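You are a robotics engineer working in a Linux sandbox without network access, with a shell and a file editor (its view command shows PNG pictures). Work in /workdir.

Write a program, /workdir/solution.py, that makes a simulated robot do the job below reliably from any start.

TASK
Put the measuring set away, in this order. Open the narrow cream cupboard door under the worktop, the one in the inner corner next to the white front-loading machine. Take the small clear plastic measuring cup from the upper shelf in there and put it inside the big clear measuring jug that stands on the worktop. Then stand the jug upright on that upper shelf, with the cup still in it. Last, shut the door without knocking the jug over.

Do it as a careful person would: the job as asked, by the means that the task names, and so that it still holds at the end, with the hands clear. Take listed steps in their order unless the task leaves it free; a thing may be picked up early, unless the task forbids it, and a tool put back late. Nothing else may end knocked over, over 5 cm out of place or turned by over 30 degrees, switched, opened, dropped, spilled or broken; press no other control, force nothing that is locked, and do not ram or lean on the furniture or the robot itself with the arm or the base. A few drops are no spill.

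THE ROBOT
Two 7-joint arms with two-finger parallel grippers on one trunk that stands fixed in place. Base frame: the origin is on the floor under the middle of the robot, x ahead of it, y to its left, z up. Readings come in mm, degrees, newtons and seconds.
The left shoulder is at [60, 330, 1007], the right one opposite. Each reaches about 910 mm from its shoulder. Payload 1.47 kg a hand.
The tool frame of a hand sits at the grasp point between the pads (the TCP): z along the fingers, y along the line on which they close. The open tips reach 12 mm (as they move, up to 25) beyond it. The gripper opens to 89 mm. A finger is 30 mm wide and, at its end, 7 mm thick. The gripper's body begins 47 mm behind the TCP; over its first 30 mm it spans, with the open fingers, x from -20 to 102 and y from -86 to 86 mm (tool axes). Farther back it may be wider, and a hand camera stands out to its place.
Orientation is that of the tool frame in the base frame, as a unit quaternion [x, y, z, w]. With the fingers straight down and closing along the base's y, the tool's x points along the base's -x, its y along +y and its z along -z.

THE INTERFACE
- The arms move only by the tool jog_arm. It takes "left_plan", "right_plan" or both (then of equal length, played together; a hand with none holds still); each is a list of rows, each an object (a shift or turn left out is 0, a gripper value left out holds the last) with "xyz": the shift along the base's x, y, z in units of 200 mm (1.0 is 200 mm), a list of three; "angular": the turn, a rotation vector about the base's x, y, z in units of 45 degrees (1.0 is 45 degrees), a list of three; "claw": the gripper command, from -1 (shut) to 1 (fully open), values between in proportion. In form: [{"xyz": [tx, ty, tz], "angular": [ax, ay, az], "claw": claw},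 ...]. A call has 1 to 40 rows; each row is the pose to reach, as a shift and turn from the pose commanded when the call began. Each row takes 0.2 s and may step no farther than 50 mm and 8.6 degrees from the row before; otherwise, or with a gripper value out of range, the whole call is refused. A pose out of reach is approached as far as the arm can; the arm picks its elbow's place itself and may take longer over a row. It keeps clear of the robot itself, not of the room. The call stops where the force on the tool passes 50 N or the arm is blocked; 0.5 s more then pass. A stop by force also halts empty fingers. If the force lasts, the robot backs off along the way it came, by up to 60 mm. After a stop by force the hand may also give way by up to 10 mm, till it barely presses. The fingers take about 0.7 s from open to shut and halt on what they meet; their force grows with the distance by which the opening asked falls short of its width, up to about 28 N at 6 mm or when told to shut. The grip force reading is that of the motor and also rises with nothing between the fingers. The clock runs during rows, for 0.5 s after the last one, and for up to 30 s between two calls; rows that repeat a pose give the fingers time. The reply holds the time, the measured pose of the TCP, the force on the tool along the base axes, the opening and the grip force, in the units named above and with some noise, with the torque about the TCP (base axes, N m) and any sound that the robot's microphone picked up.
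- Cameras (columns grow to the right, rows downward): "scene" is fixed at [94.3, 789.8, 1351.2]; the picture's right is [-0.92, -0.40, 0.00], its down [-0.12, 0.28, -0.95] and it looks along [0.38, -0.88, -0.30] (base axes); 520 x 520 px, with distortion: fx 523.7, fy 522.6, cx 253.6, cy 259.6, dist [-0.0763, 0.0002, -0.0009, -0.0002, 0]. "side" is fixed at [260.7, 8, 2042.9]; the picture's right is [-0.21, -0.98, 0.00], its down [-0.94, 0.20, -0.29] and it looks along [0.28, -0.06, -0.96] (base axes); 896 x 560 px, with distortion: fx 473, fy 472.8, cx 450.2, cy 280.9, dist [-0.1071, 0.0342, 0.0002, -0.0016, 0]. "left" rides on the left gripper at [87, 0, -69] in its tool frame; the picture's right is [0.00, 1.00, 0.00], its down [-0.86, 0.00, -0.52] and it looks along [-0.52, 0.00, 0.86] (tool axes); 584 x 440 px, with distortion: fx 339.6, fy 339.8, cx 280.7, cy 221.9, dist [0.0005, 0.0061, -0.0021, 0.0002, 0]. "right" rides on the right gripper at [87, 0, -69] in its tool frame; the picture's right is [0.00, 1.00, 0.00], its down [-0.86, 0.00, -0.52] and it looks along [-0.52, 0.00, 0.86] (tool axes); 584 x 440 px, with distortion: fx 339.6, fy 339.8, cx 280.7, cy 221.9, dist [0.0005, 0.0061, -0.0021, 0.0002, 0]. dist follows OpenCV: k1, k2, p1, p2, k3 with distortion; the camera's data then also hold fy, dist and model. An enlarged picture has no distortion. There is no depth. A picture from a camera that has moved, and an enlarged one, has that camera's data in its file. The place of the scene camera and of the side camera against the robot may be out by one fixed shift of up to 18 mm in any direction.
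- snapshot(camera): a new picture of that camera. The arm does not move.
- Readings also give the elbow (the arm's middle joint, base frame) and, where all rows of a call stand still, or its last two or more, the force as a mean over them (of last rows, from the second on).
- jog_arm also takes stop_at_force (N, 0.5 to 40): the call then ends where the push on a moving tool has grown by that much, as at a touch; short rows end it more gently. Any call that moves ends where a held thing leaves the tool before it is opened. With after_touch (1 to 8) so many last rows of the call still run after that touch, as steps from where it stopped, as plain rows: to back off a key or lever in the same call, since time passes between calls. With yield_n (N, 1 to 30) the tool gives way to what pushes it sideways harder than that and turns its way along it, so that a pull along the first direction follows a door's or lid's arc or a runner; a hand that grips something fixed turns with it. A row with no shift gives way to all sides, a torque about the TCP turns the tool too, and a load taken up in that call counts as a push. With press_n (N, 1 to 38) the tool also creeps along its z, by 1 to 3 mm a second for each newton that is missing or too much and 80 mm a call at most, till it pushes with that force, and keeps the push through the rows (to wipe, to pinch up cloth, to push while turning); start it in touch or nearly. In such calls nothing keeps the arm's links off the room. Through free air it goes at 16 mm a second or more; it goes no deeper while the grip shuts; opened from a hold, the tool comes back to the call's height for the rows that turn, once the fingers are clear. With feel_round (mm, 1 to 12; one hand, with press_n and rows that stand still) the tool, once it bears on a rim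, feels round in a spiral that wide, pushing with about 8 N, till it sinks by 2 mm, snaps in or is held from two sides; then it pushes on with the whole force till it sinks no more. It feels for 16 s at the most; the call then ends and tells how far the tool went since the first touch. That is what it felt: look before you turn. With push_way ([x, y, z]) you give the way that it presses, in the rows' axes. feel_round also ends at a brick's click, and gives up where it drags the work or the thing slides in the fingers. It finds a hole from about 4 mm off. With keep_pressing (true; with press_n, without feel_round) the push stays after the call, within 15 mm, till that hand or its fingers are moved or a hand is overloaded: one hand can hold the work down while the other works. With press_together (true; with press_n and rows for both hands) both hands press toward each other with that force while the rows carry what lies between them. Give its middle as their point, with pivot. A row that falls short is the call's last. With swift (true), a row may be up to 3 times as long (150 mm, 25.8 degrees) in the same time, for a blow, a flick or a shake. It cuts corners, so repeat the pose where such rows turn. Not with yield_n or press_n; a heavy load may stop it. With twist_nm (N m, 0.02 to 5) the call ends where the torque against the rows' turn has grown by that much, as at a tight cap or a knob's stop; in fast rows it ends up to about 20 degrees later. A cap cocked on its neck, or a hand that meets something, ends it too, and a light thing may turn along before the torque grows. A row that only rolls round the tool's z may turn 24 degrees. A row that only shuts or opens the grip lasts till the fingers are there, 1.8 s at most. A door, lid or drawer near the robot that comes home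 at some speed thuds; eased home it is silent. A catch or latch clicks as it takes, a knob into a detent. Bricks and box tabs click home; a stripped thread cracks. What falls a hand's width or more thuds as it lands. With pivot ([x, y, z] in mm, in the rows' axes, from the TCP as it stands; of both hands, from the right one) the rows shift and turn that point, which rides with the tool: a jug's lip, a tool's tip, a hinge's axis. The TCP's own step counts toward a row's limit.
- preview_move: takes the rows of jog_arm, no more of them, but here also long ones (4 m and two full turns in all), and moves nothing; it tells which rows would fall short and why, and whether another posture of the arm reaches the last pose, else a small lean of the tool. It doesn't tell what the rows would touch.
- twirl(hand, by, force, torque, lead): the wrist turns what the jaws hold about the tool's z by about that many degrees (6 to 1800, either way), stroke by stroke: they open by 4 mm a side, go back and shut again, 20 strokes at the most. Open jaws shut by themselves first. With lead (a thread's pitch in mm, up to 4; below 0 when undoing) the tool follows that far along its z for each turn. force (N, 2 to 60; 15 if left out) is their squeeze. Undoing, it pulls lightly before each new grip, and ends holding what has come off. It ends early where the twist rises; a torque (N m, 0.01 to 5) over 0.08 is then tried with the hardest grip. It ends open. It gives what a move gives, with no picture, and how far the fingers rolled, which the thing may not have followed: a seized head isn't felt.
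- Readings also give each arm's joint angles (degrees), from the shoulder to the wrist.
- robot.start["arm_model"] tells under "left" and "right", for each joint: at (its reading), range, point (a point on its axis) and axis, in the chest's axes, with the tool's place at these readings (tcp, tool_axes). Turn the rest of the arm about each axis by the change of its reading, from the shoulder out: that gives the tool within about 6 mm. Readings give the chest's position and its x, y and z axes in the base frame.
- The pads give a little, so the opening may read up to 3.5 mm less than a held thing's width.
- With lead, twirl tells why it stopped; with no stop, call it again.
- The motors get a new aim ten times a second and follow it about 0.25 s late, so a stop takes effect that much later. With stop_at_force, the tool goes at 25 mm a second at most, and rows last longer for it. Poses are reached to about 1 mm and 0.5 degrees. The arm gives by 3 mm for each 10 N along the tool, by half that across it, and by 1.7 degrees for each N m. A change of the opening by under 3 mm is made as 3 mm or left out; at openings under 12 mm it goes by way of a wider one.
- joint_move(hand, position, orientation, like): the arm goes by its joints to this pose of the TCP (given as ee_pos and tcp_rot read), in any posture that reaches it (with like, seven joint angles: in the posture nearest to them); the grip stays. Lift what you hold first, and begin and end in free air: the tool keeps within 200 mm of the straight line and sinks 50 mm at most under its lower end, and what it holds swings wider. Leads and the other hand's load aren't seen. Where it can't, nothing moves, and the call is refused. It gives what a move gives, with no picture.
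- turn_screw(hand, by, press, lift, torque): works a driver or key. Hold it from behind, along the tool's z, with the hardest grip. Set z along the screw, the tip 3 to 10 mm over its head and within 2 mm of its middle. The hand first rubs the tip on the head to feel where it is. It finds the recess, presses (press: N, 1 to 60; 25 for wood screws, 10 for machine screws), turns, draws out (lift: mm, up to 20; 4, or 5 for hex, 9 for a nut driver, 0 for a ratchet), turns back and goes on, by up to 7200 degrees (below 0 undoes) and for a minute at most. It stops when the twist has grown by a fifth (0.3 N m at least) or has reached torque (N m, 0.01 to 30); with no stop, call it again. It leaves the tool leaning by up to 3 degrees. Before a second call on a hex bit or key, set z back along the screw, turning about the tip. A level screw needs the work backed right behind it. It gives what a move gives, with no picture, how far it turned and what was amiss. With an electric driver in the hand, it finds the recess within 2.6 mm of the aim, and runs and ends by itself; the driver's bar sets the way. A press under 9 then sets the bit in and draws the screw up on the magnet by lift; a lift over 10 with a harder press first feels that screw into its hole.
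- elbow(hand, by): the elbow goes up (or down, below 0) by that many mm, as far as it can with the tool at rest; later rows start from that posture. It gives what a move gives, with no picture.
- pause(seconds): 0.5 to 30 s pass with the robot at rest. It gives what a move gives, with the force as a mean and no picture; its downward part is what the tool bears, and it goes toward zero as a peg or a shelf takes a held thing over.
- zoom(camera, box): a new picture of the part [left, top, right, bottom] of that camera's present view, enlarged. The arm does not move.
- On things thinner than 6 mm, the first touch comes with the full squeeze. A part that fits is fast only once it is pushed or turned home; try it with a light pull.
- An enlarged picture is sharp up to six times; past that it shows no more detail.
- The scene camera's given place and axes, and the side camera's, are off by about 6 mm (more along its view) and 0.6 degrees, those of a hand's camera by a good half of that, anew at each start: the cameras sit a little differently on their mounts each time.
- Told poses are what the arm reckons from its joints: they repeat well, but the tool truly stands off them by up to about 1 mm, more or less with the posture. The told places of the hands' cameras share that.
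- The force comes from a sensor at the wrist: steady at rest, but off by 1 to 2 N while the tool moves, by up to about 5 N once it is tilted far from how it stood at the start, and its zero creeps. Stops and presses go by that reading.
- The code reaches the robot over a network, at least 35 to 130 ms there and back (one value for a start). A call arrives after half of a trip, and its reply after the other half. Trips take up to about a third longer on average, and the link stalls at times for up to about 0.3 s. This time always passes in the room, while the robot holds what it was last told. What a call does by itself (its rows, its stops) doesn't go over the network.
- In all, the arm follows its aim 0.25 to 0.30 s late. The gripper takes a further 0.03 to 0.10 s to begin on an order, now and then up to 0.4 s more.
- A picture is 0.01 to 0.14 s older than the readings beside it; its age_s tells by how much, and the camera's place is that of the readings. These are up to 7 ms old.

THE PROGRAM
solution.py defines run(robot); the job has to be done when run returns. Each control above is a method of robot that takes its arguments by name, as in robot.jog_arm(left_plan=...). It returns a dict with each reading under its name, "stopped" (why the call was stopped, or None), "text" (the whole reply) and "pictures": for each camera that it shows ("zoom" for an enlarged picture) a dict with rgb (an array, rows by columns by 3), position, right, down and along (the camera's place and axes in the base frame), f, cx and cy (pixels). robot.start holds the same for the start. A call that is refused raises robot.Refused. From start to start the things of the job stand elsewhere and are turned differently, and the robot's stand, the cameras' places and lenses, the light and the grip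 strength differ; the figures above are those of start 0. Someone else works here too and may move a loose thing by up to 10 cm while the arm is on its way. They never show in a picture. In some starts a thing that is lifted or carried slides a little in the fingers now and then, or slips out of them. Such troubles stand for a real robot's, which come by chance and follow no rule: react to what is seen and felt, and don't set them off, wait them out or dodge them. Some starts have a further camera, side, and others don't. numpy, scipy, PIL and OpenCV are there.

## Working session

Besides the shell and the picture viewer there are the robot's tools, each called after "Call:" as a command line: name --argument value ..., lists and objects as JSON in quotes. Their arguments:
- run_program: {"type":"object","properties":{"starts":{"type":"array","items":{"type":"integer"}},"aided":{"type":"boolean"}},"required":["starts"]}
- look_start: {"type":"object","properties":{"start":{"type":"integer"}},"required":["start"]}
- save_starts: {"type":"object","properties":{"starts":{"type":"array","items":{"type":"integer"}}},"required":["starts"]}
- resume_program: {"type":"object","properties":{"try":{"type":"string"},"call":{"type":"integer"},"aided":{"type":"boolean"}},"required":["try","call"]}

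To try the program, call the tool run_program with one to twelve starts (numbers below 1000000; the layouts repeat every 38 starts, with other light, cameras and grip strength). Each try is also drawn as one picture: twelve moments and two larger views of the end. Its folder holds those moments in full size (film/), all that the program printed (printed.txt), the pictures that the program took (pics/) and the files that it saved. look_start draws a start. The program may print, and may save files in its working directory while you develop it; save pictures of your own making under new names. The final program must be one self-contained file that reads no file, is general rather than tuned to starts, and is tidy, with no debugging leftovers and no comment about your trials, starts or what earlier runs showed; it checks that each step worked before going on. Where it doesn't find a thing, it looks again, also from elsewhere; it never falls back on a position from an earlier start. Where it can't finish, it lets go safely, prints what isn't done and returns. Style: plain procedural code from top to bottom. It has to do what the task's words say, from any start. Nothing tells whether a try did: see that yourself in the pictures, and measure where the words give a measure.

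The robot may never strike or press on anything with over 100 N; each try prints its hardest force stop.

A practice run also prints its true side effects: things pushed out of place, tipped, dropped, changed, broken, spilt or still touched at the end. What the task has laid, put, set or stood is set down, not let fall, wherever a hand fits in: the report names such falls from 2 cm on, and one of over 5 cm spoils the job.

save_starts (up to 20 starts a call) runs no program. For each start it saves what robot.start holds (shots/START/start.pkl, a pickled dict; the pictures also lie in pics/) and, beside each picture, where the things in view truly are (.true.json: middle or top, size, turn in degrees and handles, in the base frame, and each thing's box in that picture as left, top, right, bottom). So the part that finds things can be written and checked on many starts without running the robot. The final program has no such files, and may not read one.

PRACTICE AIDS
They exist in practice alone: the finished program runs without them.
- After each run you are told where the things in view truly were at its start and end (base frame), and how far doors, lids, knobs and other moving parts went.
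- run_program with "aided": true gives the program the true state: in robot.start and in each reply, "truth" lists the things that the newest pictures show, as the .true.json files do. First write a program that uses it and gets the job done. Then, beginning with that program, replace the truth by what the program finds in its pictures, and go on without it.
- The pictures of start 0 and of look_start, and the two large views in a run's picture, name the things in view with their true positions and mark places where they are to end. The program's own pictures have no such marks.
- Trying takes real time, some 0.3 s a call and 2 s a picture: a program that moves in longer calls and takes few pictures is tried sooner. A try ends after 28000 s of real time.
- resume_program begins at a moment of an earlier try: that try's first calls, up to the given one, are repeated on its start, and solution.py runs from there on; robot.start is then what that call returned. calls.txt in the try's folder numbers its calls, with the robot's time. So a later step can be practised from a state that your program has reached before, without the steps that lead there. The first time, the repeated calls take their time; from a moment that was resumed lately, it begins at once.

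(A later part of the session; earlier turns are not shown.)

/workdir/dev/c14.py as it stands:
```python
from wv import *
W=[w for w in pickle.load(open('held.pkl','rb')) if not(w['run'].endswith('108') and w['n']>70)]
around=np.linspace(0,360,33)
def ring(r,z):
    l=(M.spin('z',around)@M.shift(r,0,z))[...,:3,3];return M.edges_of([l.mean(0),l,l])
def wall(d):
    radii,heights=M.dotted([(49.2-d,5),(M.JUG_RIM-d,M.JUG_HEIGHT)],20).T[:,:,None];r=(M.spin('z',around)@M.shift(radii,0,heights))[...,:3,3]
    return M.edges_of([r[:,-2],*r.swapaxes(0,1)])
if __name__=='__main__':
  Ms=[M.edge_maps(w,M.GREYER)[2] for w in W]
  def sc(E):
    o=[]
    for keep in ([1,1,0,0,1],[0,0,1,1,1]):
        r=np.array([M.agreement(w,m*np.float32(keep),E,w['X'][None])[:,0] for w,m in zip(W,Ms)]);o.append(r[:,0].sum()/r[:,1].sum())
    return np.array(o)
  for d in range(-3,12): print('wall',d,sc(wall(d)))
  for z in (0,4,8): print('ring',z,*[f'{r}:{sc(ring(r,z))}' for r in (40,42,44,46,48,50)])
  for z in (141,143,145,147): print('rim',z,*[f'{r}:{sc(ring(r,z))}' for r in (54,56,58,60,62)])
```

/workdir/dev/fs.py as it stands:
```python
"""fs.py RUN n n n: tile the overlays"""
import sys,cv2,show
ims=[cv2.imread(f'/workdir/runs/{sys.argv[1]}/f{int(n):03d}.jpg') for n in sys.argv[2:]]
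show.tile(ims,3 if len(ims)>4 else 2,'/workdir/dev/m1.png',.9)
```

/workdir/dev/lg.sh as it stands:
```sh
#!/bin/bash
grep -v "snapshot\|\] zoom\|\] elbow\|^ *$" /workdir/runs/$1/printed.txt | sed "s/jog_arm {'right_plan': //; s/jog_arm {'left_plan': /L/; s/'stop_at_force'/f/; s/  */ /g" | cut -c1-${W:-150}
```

```bash
cd /workdir/dev; W=200 ./lg.sh 030_start40 | grep -v "options\|route" | tail -60
```

```text
 [224] 9} t 663.5 p [ -85.13 -476.32 1121.7 ] F [-1.97 -4.67 -0.3 ] gap 47.5 
 [226] 1} t 665.7 p [ -84.71 -476.6 1121.7 ] F [-2.25 -4.81 -0.6 ] gap 47.5 
 FIT[227] fit_standing jug [ 47.81 -536.11 936. ] yaw 156 tilt 0 q 0.61 share 1.00 | true [ 46.07 -536.98] z 936.0 yaw 156 tilt 0
 [228] 2} t 668.0 p [ -84.56 -478.87 1122.1 ] F [-2.11 -4.67 -0.3 ] gap 47.5 
 [229] 7, f: 4} t 673.0 p [ -46.41 -495.4 1030.8 ] F [-2.11 -4.81 -0.3 ] gap 47.5 
>> grip right jug 48.0
 [230] 1} t 674.2 p [ -46.48 -495.19 1031. ] F [-1.83 -4.67 -0.1 ] gap 22.1 
 FIT[231] fit_standing jug [ 46.67 -537.6 936. ] yaw 156 tilt 0 q 0.68 share 0.63 | true [ 46.07 -536.98] z 936.0 yaw 156 tilt 0
<< grip True
 [232] 10} t 678.0 p [ -84.42 -479.15 1122.2 ] F [-2.18 -4.32 -2.3 ] gap 22.1 
<< pick True
 FIT[233] measure_grasp [ 8.33 -519.78 1021.82] yaw 156 tilt 2 q 0.63 share 0.75 
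 GRASP[233] moved 6 error 7 sure True true pads [92.42 -0.41 89.98] pitch 35
 [234] 9} t 684.4 p [-193.36 -364.63 1081.5 ] F [-1.9 -4.88 -0.6 ] gap 0.0 STOP stopped in row 9 (right hand): the held thing left the tool; the commanded pose is now the measured one ['heard: thud, t
>> lose_hold right
<< lose_hold None
>> search jug 936.0 0
 [235] 5} t 686.9 p [-235.95 -323.08 1086.9 ] F [-1.9 -4.6 -0.6] gap 0.0 ['heard: thud']
 [236] 1} t 688.6 p [-235.95 -323.08 1086.9 ] F [-1.97 -4.81 -0.4 ] gap 88.8 
 [237] 11} t 691.5 p [-197.7 -291.45 1344.7 ] F [-2.74 -5.73 -1. ] gap 88.8 
 FIT[240] fit_standing jug [ 204.6 -347.7 936. ] yaw -35 tilt 0 q 0.30 share 1.00 | true [ -46.76 -864.86] z -49.0 yaw -16 tilt 86
 FIT[241] fit_standing jug [ 212.66 -342.76 936. ] yaw -46 tilt 0 q 0.28 share 1.00 | true [ -46.76 -864.86] z -49.0 yaw -16 tilt 86
<< search None
>> search jug 936.0 0.6
 [242] 7} t 698.2 p [-313.94 -292. 1349. ] F [-2.89 -6.02 -0.6 ] gap 88.8 
 FIT[243] fit_standing jug [ 198.09 -357.51 936. ] yaw -165 tilt 0 q 0.35 share 1.00 | true [ -46.76 -864.86] z -49.0 yaw -16 tilt 86
 FIT[244] fit_standing jug [ 196.66 -351.99 936. ] yaw -164 tilt 0 q 0.27 share 1.00 | true [ -46.76 -864.86] z -49.0 yaw -16 tilt 86
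<< search None
>> search jug 936.0 1
 [245] 7} t 703.9 p [-221.53 -288.33 1416.9 ] F [-2.89 -5.03 -0.6 ] gap 88.8 
 FIT[247] fit_standing jug [ 199.52 -354.27 936. ] yaw 35 tilt 0 q 0.28 share 1.00 | true [ -46.76 -864.86] z -49.0 yaw -16 tilt 86
 FIT[248] fit_standing jug [ 206.6 -353.27 936. ] yaw 41 tilt 0 q 0.25 share 1.00 | true [ -46.76 -864.86] z -49.0 yaw -16 tilt 86
<< search None
>> search jug 533.0 0
 [249] 20} t 713.3 p [-165.33 -220.95 851.5 ] F [-2.11 -4.25 -0.7 ] gap 88.8 
 FIT[251] fit_standing jug [ 90.91 -320.77 533. ] yaw -162 tilt 0 q 0.24 share 1.00 | true [ -46.76 -864.86] z -49.0 yaw -16 tilt 86
 FIT[252] fit_standing jug [ 82.46 -351.25 533. ] yaw -65 tilt 0 q 0.26 share 1.00 | true [ -46.76 -864.86] z -49.0 yaw -16 tilt 86
<< search None
>> search jug 936.0 1
 [253] 21} t 722.7 p [-317.35 -411.23 1375.7 ] F [-2.74 -6.44 -0.5 ] gap 88.8 
 FIT[255] fit_standing jug [ 185.29 -364.14 936. ] yaw -23 tilt 0 q 0.31 share 1.00 | true [ -46.76 -864.86] z -49.0 yaw -16 tilt 86
 FIT[256] fit_standing jug [ 192.21 -362.71 936. ] yaw -27 tilt 0 q 0.29 share 1.00 | true [ -46.76 -864.86] z -49.0 yaw -16 tilt 86
<< search None
>> search jug 533.0 1
 [257] 3} t 728.5 p [-321.77 -393.84 1385.7 ] F [-3.03 -6.58 -0.7 ] gap 88.8 
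 [258] 21} t 733.6 p [-181.5 -230.68 860.9 ] F [-1.83 -3.26 -0.7 ] gap 88.8 
 FIT[259] fit_standing jug [ 162.95 -146.41 533. ] yaw -23 tilt 0 q 0.26 share 1.00 | true [ -46.76 -864.86] z -49.0 yaw -16 tilt 86
 FIT[260] fit_standing jug [ 150.75 -191.26 533. ] yaw -139 tilt 0 q 0.18 share 1.00 | true [ -46.76 -864.86] z -49.0 yaw -16 tilt 86
<< search None
>> search jug 936.0 1
 [261] 3} t 738.2 p [-181.24 -250.41 862.7 ] F [-1.62 -3.47 -0.7 ] gap 88.8 
 [262] 20} t 743.1 p [-216.16 -320.49 1430.4 ] F [-2.32 -4.74 -0.4 ] gap 88.8 
 FIT[264] fit_standing jug [ 199.42 -353.78 936. ] yaw -31 tilt 0 q 0.28 share 1.00 | true [ -46.76 -864.86] z -49.0 yaw -16 tilt 86
 FIT[265] fit_standing jug [ 203.64 -351.32 936. ] yaw 36 tilt 0 q 0.26 share 1.00 | true [ -46.76 -864.86] z -49.0 yaw -16 tilt 86
<< search None
<< shelve_jug False
>> let_go
<< let_go None
Not done: stand the jug on the shelf; shut the door
END real 2483 clock 744.1
```

```bash
cd /workdir/dev; W=200 ./lg.sh 029_start78 | grep -v "options\|route" | tail -30; ls ../runs/030_start40 | head -80; cat harness.py
```

```text
 [69] 7} t 200.3 p [ -51.8 -489.7 1442.8] F [ 1. -0.6 -0.8] gap 88.8 
 FIT[70] fit_standing jug [530.7 106.9 936. ] yaw 52 tilt 0 q 0.26 share 1.00 | true [-144.9 -708.9] z -49.0 yaw -25 tilt 86
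 FIT[71] fit_standing jug [532.1 108.1 936. ] yaw 59 tilt 0 q 0.19 share 1.00 | true [-144.9 -708.9] z -49.0 yaw -25 tilt 86
<< search None
>> search jug 533.0 0
 [72] 22} t 208.5 p [-150.9 -301.4 847.4] F [ 1.3 -0.6 -0.5] gap 88.8 
 FIT[74] fit_standing jug [ 188.1 -158.4 533. ] yaw -27 tilt 0 q 0.33 share 1.00 | true [-144.9 -708.9] z -49.0 yaw -25 tilt 86
 FIT[75] fit_standing jug [ 189.3 -158.5 533. ] yaw -47 tilt 0 q 0.31 share 1.00 | true [-144.9 -708.9] z -49.0 yaw -25 tilt 86
<< search None
>> search jug 936.0 1
 [76] 22} t 217.6 p [-186.6 -495.7 1428.4] F [ 0.4 -0.7 -0.5] gap 88.8 
 FIT[78] fit_standing jug [ 214.9 -374.8 936. ] yaw 57 tilt 0 q 0.23 share 1.00 | true [-144.9 -708.9] z -49.0 yaw -25 tilt 86
 FIT[79] fit_standing jug [ 218.3 -378.3 936. ] yaw 57 tilt 0 q 0.19 share 1.00 | true [-144.9 -708.9] z -49.0 yaw -25 tilt 86
<< search None
>> search jug 533.0 1
 [80] 23} t 227.1 p [-143.4 -186. 862.9] F [ 0.8 -0.5 0.1] gap 88.8 
 FIT[82] fit_standing jug [ 187.2 -133.9 533. ] yaw -67 tilt 0 q 0.29 share 1.00 | true [-144.9 -708.9] z -49.0 yaw -25 tilt 86
 FIT[83] fit_standing jug [ 188.9 -159.4 533. ] yaw -40 tilt 0 q 0.28 share 1.00 | true [-144.9 -708.9] z -49.0 yaw -25 tilt 86
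<< search None
>> search jug 936.0 1
 [84] 4} t 232.6 p [-151.7 -206.2 882.5] F [ 1. -0.6 -0.4] gap 88.8 
 [85] 17} t 236.9 p [-164.7 -349.1 1302.7] F [ 0.4 -0.6 -0.5] gap 88.8 
 FIT[87] fit_standing jug [ 354. -392.3 936. ] yaw -175 tilt 0 q 0.32 share 1.00 | true [-144.9 -708.9] z -49.0 yaw -25 tilt 86
 FIT[88] fit_standing jug [ 328.4 -378. 936. ] yaw -165 tilt 0 q 0.26 share 1.00 | true [-144.9 -708.9] z -49.0 yaw -25 tilt 86
<< search None
<< nest_cup False
>> let_go
<< let_go None
Not done: put the cup into the jug; stand the jug on the shelf; shut the door
END real 672 clock 238.0
calls.txt
f000.jpg
f005.jpg
f006.jpg
f011.jpg
f030.jpg
f031.jpg
f034.jpg
f035.jpg
f045.jpg
f046.jpg
f054.jpg
f055.jpg
f066.jpg
f072.jpg
f073.jpg
f081.jpg
f085.jpg
f096.jpg
f109.jpg
f110.jpg
f125.jpg
f129.jpg
f131.jpg
f134.jpg
f137.jpg
f140.jpg
f142.jpg
f146.jpg
f149.jpg
f151.jpg
f153.jpg
f155.jpg
f161.jpg
f166.jpg
f167.jpg
f171.jpg
f172.jpg
f186.jpg
f187.jpg
f196.jpg
f197.jpg
f202.jpg
f211.jpg
f216.jpg
f217.jpg
f227.jpg
f231.jpg
f233.jpg
f240.jpg
f241.jpg
f243.jpg
f244.jpg
f247.jpg
f248.jpg
f251.jpg
f252.jpg
f255.jpg
f256.jpg
f259.jpg
f260.jpg
f264.jpg
f265.jpg
film
film.png
job006_open_door.pkl
job025_nest_cup.pkl
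job031_fetch_cup.pkl
job046_fetch_cup.pkl
job066_fetch_cup.pkl
job096_fetch_cup.pkl
job130_cover_and_draw.pkl
job167_fetch_cup.pkl
job187_lower_cup_into_jug.pkl
job217_shelve_jug.pkl
pics
printed.txt
solution.py
w000_fit_room.pkl
w005_fit_standing.pkl
"""Development only: logs calls and views, gives the truth."""
import os
os.environ['OMP_NUM_THREADS']='1'
import pickle,time,numpy as np,vis,sim
import main as M
np.set_printoptions(precision=1,suppress=True,linewidth=200)
class Log:
    def __init__(s,robot): s.robot=robot;s.start=robot.start;s.Refused=robot.Refused;s.T={};s.note(robot.start);s.job=None;s.n=0
    def note(s,r):
        t=r.get('truth') or []
        if isinstance(t,dict): t=t.get('things') or sum((v if isinstance(v,list) else v.get('things',[]) for v in t.values() if isinstance(v,(list,dict))),[])
        for x in t: s.T[x['name']]=x
    def __getattr__(s,name):
        f=getattr(s.robot,name)
        def g(**kw):
            r=f(**kw);s.n+=1;s.note(r);j=s.job
            h=kw.get('hand') or ('left' if 'left_plan' in kw else 'right' if 'right_plan' in kw else None)
            rest={k:(len(v) if k.endswith('plan') else v) for k,v in kw.items()}
            if h and j:
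                k={**j,'reading':r}
                print(f'  [{s.n}] {name}',rest,'t',r['clock'],'p',M.tool_pose(k,h)[:3,3],'F',k['base'][:3,:3]@r[h+'_force'],'gap',M.gap_of(k,h),'STOP '+str(r['stopped']) if r.get('stopped') else '',[l for l in r['text'].split('\n') if 'sound' in l.lower() or 'heard' in l.lower()] or '')
            else: print(f'  [{s.n}] {name}',rest)
            return r
        return g
def layout_of(st):
    best=None
    for s in range(38):
        o=pickle.load(open(f'/workdir/shots/{s}/start.pkl','rb'))
        d=np.abs(o['pictures']['left']['rgb'][::8,::8].astype(float)/o['pictures']['left']['rgb'].mean((0,1))-st['pictures']['left']['rgb'][::8,::8]/st['pictures']['left']['rgb'].mean((0,1))).mean()
        if best is None or d<best[0]: best=(d,s)
    return best[1]
def begin(robot,s=None):
    rb=Log(robot)
    if s is None:
        j=rb.T.get('measuring jug')
        s=min(range(38),key=lambda k:np.linalg.norm(np.subtract(vis.truth(k)['measuring jug']['centre'],j['centre']))) if j else layout_of(robot.start)
    job=sim.new_job(rb,s);rb.job=job;job['things']=sim.true_things(s);job['layout']=s
    print('layout',s,{k:v[:2,3] for k,v in job['things'].items()})
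    pr=getattr(M.plan_route,'orig',M.plan_route)
    def plan(job,side,task):
        t=time.time();r=pr(job,side,task);print('   route',side,len(task['room']),r and sim.route_least(job,side,r),round(time.time()-t,1));return r
    plan.orig=pr;M.plan_route=plan
    return job
def true_cup(job):
    c=job['robot'].T.get('egg water measure')
    return None if c is None else np.linalg.inv(sim.room_of(job['layout']))@M.shift(*c['centre'][:2],c['foot_top_z'][0])
def keep(job,name,view):
    if view is not None:
        n=job['robot'].n
        pickle.dump({**view,'truth':dict(job['robot'].T),'layout':job['layout'],'room':job['room'],'reading':{k:v for k,v in job['reading'].items() if k!='pictures'}},open(f'v{n:03d}_{name}.pkl','wb'))
def true_pose(job,name):
    if name=='cup': return true_cup(job)
    j=job['robot'].T['measuring jug'];X=sim.true_things(job['layout'],job['robot'].T)['jug'];X[2,3]=j['foot_top_z'][0];return X
def report(job,tag):
    T=job['robot'].T;o=[]
    for n,k in (('jug','measuring jug'),('cup','egg water measure')):
        if k in T: X=true_pose(job,n);o.append(f"{n} {X[:3,3]} yaw {M.heading_of(X[:,0]):.0f} tilt {T[k]['tilt']}")
    print('TRUE',tag,' | '.join(o))
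def aided_look(job,side,name):
    keep(job,name+'near',M.snapshot(job,side));report(job,'look '+name)
    X=true_pose(job,name)
    if name=='cup': X=M.shift(*X[:3,3])
    job['things'][name]=X;return True
def spy(job):
    """snapshots after grips and releases"""
    sg=getattr(M.set_gap,'orig',M.set_gap);rw=getattr(M.reach_with,'orig',M.reach_with)
    def set_gap(job,side,gap):
        keep(job,'before',M.snapshot(job,side));report(job,'before gap')
        r=sg(job,side,gap);keep(job,'after',M.snapshot(job,side));report(job,'after gap');return r
    def reach_with(job,side,task):
        if job['held']: keep(job,'held',M.snapshot(job,side));report(job,'held');print('   moment',job['reading'][side+'_moment'],'expected',(M.tool_pose(job,side)@np.linalg.inv(job['held'][1]))[:3,3])
        r=rw(job,side,task)
        if job['held']: keep(job,'held',M.snapshot(job,side));report(job,'arrived');print('   expected',(M.tool_pose(job,side)@np.linalg.inv(job['held'][1]))[:3,3])
        return r
    set_gap.orig=sg;reach_with.orig=rw;M.set_gap=set_gap;M.reach_with=reach_with
def unspy():
    M.set_gap=getattr(M.set_gap,'orig',M.set_gap);M.reach_with=getattr(M.reach_with,'orig',M.reach_with)
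SIZE={'jug':(72,125),'cup':(38,70)}
def fresh(job,side,name,tag):
    key={'jug':'measuring jug','cup':'egg water measure'}[name];old=job['robot'].T.pop(key,None)
    v=M.snapshot(job,side);v['belief']={k:x.copy() for k,x in job['things'].items()};v['held']=job['held'];v['side']=side;v['door']=job['door'];keep(job,tag,v)
    if key not in job['robot'].T: print('NOT IN VIEW',name);return False
    report(job,tag);return True
def a_locate(job,side,name):
    if not fresh(job,side,name,name+'near'): job['things'].pop(name);return False
    X=true_pose(job,name)
    if job['robot'].T[{'jug':'measuring jug','cup':'egg water measure'}[name]]['tilt']>20: print('EVENT tipped',name);raise KeyError('tipped')
    if name=='cup': X=M.shift(*X[:3,3])
    d=np.linalg.norm(X[:3,3]-job['things'][name][:3,3])
    if d>12: print('EVENT moved',name,round(d))
    job['things'][name]=X;return True
def a_know(job,name):
    if name in job['things']: return True
    print('EVENT lost',name);return False
def a_grasp(job,side):
    fresh(job,side,'jug','inhand');j=job['robot'].T['measuring jug'];X=M.tool_pose(job,side)@np.linalg.inv(job['held'][1])
    Y=fit_true_jug(j,job['base'],X);d=M.difference(np.eye(4),np.linalg.inv(X)@Y);print('   in hand off by',d[0],d[1]);job['held']='jug',np.linalg.inv(Y)@M.tool_pose(job,side);return True
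def aid(job):
    M.locate,M.know,M.measure_grasp=a_locate,a_know,a_grasp
    lw=getattr(M.lower,'orig',M.lower)
    def lower(job,side,way,gap):
        name=job['held'][0];fresh(job,side,name,'held'+name);print('   expected',(M.tool_pose(job,side)@np.linalg.inv(job['held'][1]))[:3,3]);return lw(job,side,way,gap)
    lower.orig=lw;M.lower=lower
    sh=getattr(M.still_held,'orig',M.still_held)
    def still_held(job,side):
        h=job['held'];r=sh(job,side)
        if h and not r: print('EVENT slipped',h[0]);fresh(job,side,h[0],'slipped')
        return r
    still_held.orig=sh;M.still_held=still_held

A_=np.linspace(0,2*np.pi,72);HULL=np.vstack([np.c_[48.5*np.cos(A_),48.5*np.sin(A_),0*A_],np.c_[60*np.cos(A_),60*np.sin(A_),145+0*A_],[[-72,0,145],[98,0,20],[101,0,111],[96,0,130],[82,0,136]]])
def fit_true_jug(j,base,X):
    h=M.apply(base,np.array(j['handles'],float))[0];a=np.arange(-25,25,.25);H=M.shift(94.9,0,79.5)
    Y=X@H@M.spin('y',a);Y[:,:3,3]=h;Y=Y@np.linalg.inv(H);z=M.apply(Y,HULL)[...,2]
    Y=Y[np.argmin(np.abs(z.min(1)-j['foot_top_z'][0])+np.abs(z.max(1)-j['foot_top_z'][1]))]
    c=M.apply(base,np.array([j['centre']],float))[0];d=(M.heading_of(h-c)-M.heading_of(Y[:,0])+180)%360-180
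    return M.shift(*h)@M.spin('z',d)@M.shift(*-h)@Y
```

```bash
cd /workdir/runs; grep -n "\[234\]\|\[235\]" 030_start40/printed.txt | cut -c1-700; grep -n "left the tool" 029_start78/printed.txt 030_start69/printed.txt | cut -c1-700; grep -l "left the tool" */printed.txt; sed -n 230,238p 030_start40/calls.txt | cut -c1-300; ls 030_start40/film
```

```text
488:  [234] jog_arm {'right_plan': 9} t 684.4 p [-193.36 -364.63 1081.5 ] F [-1.9  -4.88 -0.6 ] gap 0.0 STOP stopped in row 9 (right hand): the held thing left the tool; the commanded pose is now the measured one ['heard: thud, thud, thud']
494:  [235] jog_arm {'right_plan': 5} t 686.9 p [-235.95 -323.08 1086.9 ] F [-1.9 -4.6 -0.6] gap 0.0  ['heard: thud']
029_start78/printed.txt:124:  [56] jog_arm {'right_plan': 32} t 171.6 p [ -48.1 -504.4 1099.2] F [ 1.2 -0.8 -0.7] gap 0.0 STOP stopped in row 9 (right hand): the held thing left the tool; the commanded pose is now the measured one 
030_start69/printed.txt:115:  [51] jog_arm {'right_plan': 9} t 146.9 p [ 116.7 -327.8 1142.7] F [ 0.   0.  -0.1] gap 0.0 STOP stopped in row 8 (right hand): the held thing left the tool; the commanded pose is now the measured one 
020_start22/printed.txt
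022_start4/printed.txt
023_start4/printed.txt
029_start78/printed.txt
030_start40/printed.txt
030_start69/printed.txt
230 674.2 s jog_arm
231 674.3 s snapshot
232 678.0 s jog_arm
233 678.1 s snapshot
234 684.4 s jog_arm
235 686.9 s jog_arm
236 688.6 s jog_arm
237 691.5 s jog_arm
238 692.5 s elbow
00_0s.png
01_25s.png
02_44s.png
03_71s.png
04_130s.png
05_198s.png
06_251s.png
07_320s.png
08_415s.png
09_525s.png
10_615s.png
11_745s.png
```

View /workdir/runs/030_start40/film.png

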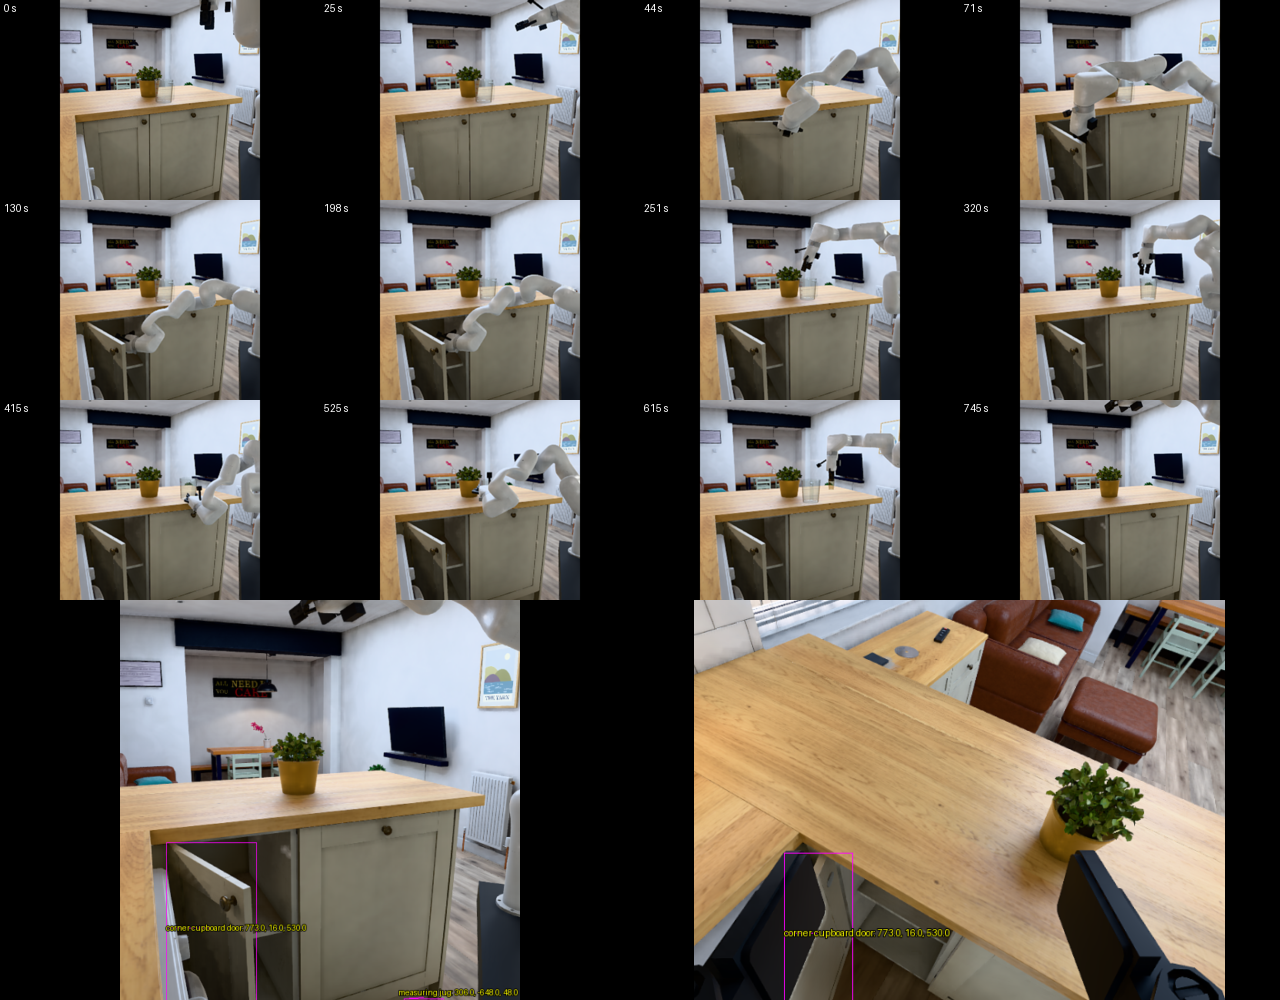

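```bash
cd /workdir/dev; cat c15.py | head -40; ls ../runs/0{26,28,29,30}_*/w*measure_grasp.pkl 2>/dev/null | wc -l; ls ../runs/0{26,28,29,30}_*/w*fit_held.pkl | wc -l; grep -h GRASP ../runs/030_start108/printed.txt; python3 -c "
import pickle;h=pickle.load(open('held.pkl','rb'));print(len(h),h[0].keys())"
```

```text
from c14 import *
import sys,time
J={'random':np.random.default_rng(0)}
old=M.shape_of('jug')
M.PROFILES['jug']=[(45,0),(50.2,5),(60.7,M.JUG_HEIGHT)];big=M.shape_of('jug')
S={'old':old,'big':big,'in':np.vstack([big,wall(3.5)]),'in+floor':np.vstack([big,wall(3.5),ring(47.5,3)])}
def fit(w,E,grasp):
    pads=grasp@M.shift(z=10);x0,_,z0=pads[:3,3];p0=M.heading_of(-pads[[0,2],2])
    return M.best_fit(J,[w],M.GREYER,E,lambda x,z,p,yaw,roll:w['tool']@np.linalg.inv(M.shift((x0+x).clip(70,108),0,(z0+z).clip(20,140))@M.aim(180+yaw,p0+p,roll)@M.shift(z=-10)),[(-25,25),(-95,95),(-60,60),(-5,5),(-4,4)])
rng=np.random.default_rng(1)
for k in sys.argv[2:]:
    R=[];t=time.time()
    for w in W:
        g=w['held'][1]
        if sys.argv[1]=='far': g=M.handle_grasp(rng.uniform(-10,35),rng.uniform(44,110))
        P,q,s=fit(w,S[k],g);pts=np.array([[0,0,0.],[0,0,145]]);e=np.linalg.norm(M.apply(P,pts)-M.apply(w['X'],pts),axis=1).max()
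        R.append([e,np.linalg.norm(M.difference(P,w['X'])[1]),q,s])
        if e>14: print('  ',k,w['run'],w['n'],np.array(R[-1]))
    print(k,'med',np.median(R,0),'90',np.percentile(R,90,0),'max',np.max(R,0),'min',np.min(R,0),round((time.time()-t)/len(W),1),flush=True)
139
108
   GRASP[51] moved 45 error 15 sure True true pads [ 85.74   0.17 106.64] pitch 9
   GRASP[54] moved 1 error 14 sure True true pads [ 85.9    0.54 106.57] pitch 9
   GRASP[57] moved 5 error 9 sure True true pads [ 86.71   0.25 106.86] pitch 8
   GRASP[61] moved 90 error 89 sure True true pads [ 85.41   0.61 107.22] pitch 9
   GRASP[63] moved 20 error 70 sure True true pads [ 85.63  -0.6  105.69] pitch 8
   GRASP[66] moved 0 error 70 sure False true pads [ 85.59  -0.17 105.6 ] pitch 8
   GRASP[69] moved 0 error 69 sure False true pads [ 86.05   0.2  105.51] pitch 9
   GRASP[71] moved 0 error 68 sure False true pads [ 85.8    0.42 104.8 ] pitch 9
   GRASP[75] moved 0 error 117 sure False true pads [ 82.43  -4.63 108.3 ] pitch -18
   GRASP[102] moved 0 error 61 sure False true pads [83.32 -5.83 88.32] pitch 33
   GRASP[105] moved 0 error 62 sure False true pads [83.21 -6.96 88.44] pitch 33
83 dict_keys(['rgb', 'lens', 'pose', 'unhidden', 'truth', 'room', 'fit', 'name', 'held', 'belief', 'guess', 'ranges', 'tint', 'tool', 'off', 'rigid', 'side', 'kind', 'run', 'n', 'T', 'C', 'X'])ls: cannot access '../runs/030_*/w*fit_held.pkl': No such file or directory
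```

```bash
cd /workdir/dev; W=170 ./lg.sh 030_start108 | sed -n '/>> draw_cup_near/,$p' | grep -v "GRASP" | head -70
```

```text
>> draw_cup_near -5.0
 options right cover_task (501, 22) 14.3
 options right cover_task (104, 22) 14.8
 options right cover_task None 20.3
 options right look_task (385, 70) 2.4
 route right 385 ([63, 32], 683) 5.6
 [31] 12} t 102.3 p [-128.2 -420.6 728.4] F [ 0.6 0.4 -1.1] gap 88.8 
 [33] 15} t 107.1 p [ 27.6 -283.8 729.2] F [ 0.7 0.3 -1. ] gap 88.8 
 FIT[34] fit_standing cup [ 277.4 -324.6 533. ] yaw 0 tilt 0 q 0.42 share 1.00 | true [ 280.4 -326. ] z 533.0 tilt 0
 FIT[35] fit_standing cup [ 277.4 -323.8 533. ] yaw 0 tilt 0 q 0.46 share 1.00 | true [ 280.4 -326. ] z 533.0 tilt 0
 options right jug_task (596, 39) 0.4
 route right 104 ([24, 29, 12, 25, 44, 38, 41, 29], 2200) 6.8
>> pick right jug
 [36] 4} t 117.6 p [ 20.9 -261.6 696.8] F [ 0.6 -0.1 -1.1] gap 88.8 
 route right 234 ([44, 53, 39, 30], 2000) 4.4
 [37] 1} t 121.2 p [ 21.1 -261.5 696.9] F [ 0.8 -0.1 -1. ] gap 47.5 
 [38] 15} t 124.9 p [-129.1 -421. 728.9] F [ 0.4 0.1 -0.9] gap 47.5 
 [39] 10} t 127.8 p [ -91.5 -238.9 856.9] F [ 0.4 -0.4 -0.3] gap 47.5 
 [40] 17} t 131.8 p [-222.7 -308. 1142.4] F [ 0.6 -0.1 -0.7] gap 47.5 
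 [42] 19} t 138.2 p [ 76.5 -239.2 1094.2] F [ 1.1 -0.6 -1.2] gap 47.5 
 [44] 1} t 140.7 p [ 76.3 -239.1 1092.1] F [ 1.1 -0.4 -1.2] gap 47.5 
 FIT[45] fit_standing jug [ 199.1 -344.6 936. ] yaw 141 tilt 0 q 0.70 share 0.97 | true [ 196.2 -341.7] z 936.0 yaw 142 tilt 0
 [46] 2} t 143.8 p [ 79.3 -247.8 1091.8] F [ 1.2 -0.5 -1. ] gap 47.5 
 [47] 7, f: 4} t 148.9 p [ 117.7 -278.5 1002.7] F [ 0.8 -0.3 -1.3] gap 47.5 
>> grip right jug 48.0
 [48] 1} t 150.2 p [ 117.7 -278.4 1002.9] F [ 1.1 -0.3 -1. ] gap 21.4 
 FIT[49] fit_standing jug [ 203.3 -346. 936. ] yaw 141 tilt 0 q 0.67 share 0.71 | true [ 196.8 -341.2] z 936.0 yaw 141 tilt 0
<< grip True
 [50] 10} t 154.1 p [ 80.1 -247.9 1092.6] F [ 1.1 -0.1 -2.8] gap 21.4 
<< pick True
>> cover_and_draw right
 FIT[51] measure_grasp [ 166.2 -311.8 980.9] yaw 143 tilt 1 q 0.69 share 0.72 
 options right cover_task (364, 23) 6.0
 [52] 4} t 160.4 p [ 75.73 -245.15 1132.8 ] F [ 1.13 -0.42 -2.7 ] gap 21.4 
 route right 364 ([21, 21, 46, 28, 38, 38, 44, 46, 49, 31, 27, 28, 28], 2976) 9.1
 [53] 5} t 170.8 p [ 76.19 -238.99 1091.5 ] F [ 1.06 -0.35 -2.6 ] gap 21.4 
 FIT[54] measure_grasp [ 163.03 -301.42 980.11] yaw 144 tilt 1 q 0.69 share 0.71 
 [56] 11} t 176.6 p [ 141.68 -92.93 1130.7 ] F [ 0.99 0.01 -2.9 ] gap 21.4 
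 FIT[57] measure_grasp [ 226.31 -55.67 1011.98] yaw -174 tilt 16 q 0.62 share 0.71 
 [60] 19} t 185.3 p [ -98.6 -113.6 1502.7] F [ 1.34 -0.06 -2.2 ] gap 21.4 
 FIT[61] measure_grasp [ -42.61 -43.62 1501.23] yaw -143 tilt 54 q 0.55 share 0.39 
 options right cover_task (1577, 17) 11.5
 route right 1577 ([22, 38, 35, 35, 35], 1596) 3.6
 [62] 21} t 204.4 p [-247.57 -66.73 1068.5 ] F [ 0.49 0.22 -1.4 ] gap 21.4 
 FIT[63] measure_grasp [-232.49 26.51 1071.4 ] yaw -127 tilt 111 q 0.55 share 0.52 
 options right cover_task (545, 21) 2.9
 [64] 3} t 210.6 p [-229.12 -65.96 1061.7 ] F [ 0.64 0.08 -1.9 ] gap 21.4 
 route right 545 ([29, 44, 49, 24], 1264) 3.6
 [65] 12} t 217.2 p [ -75.29 -70.58 1219.5 ] F [ 1.63 -0.06 -2.1 ] gap 21.4 
 FIT[66] measure_grasp [ -80.45 25.64 1327.11] yaw -144 tilt 125 q 0.42 share 0.69 
 [68] 11} t 223.0 p [-217.97 -122.59 1135. ] F [ 1.48 0.08 -2.3 ] gap 21.4 
 FIT[69] measure_grasp [-144.18 -76.96 1184.24] yaw -155 tilt 166 q 0.38 share 0.48 
 [70] 6} t 226.9 p [-260.52 -153.66 1116.8 ] F [ 1.41 0.01 -2.2 ] gap 21.4 
 FIT[71] measure_grasp [-196.11 -104.44 1173.01] yaw -155 tilt 164 q 0.28 share 0.70 
 [74] 16} t 234.7 p [-143.01 -270.9 814.6 ] F [ 0.42 0. -2.8 ] gap 21.1 
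 FIT[75] measure_grasp [ -16.7 -254.81 762.89] yaw -168 tilt 116 q 0.27 share 0.61 
 options right cover_task (543, 20) 2.6
 [77] 3} t 241.7 p [-143.92 -251.75 822.2 ] F [-0.91 -1.07 -3.1 ] gap 21.1 
 route right 543 ([22], 103) 1.7
 [78] 4} t 244.9 p [-130.91 -271.45 837.9 ] F [ 1.2 -0.2 -3.1] gap 11.9 
 options right cover_task (545, 20) 3.4
 [82] 4} t 252.1 p [-136.31 -247.59 821. ] F [ 1.49 -0.2 -2.8 ] gap 11.6 
 route right 545 ([38], 95) 0.3
 [83] 4} t 253.9 p [-130.21 -271.17 820.6 ] F [ 1.06 0.08 -2.8 ] gap 11.6 
 options right cover_task (694, 29) 2.5
 [84] 3} t 257.9 p [-137.76 -252.62 819.8 ] F [ 0.92 -0.06 -3.2 ] gap 11.6 
 route right 694 ([27], 123) 1.1
 [85] 4} t 260.4 p [-133.74 -270.63 831.7 ] F [ 1.27 0.01 -2.9 ] gap 11.6 
 options right cover_task (747, 29) 2.6
 [88] 3} t 266.5 p [-138.74 -254.47 821.2 ] F [ 1.41 0.01 -2.7 ] gap 11.6 
```

```bash
cd /workdir/dev; python3 fs.py 030_start108 51 57 61 63 66 71
```

```text
(no output)
```

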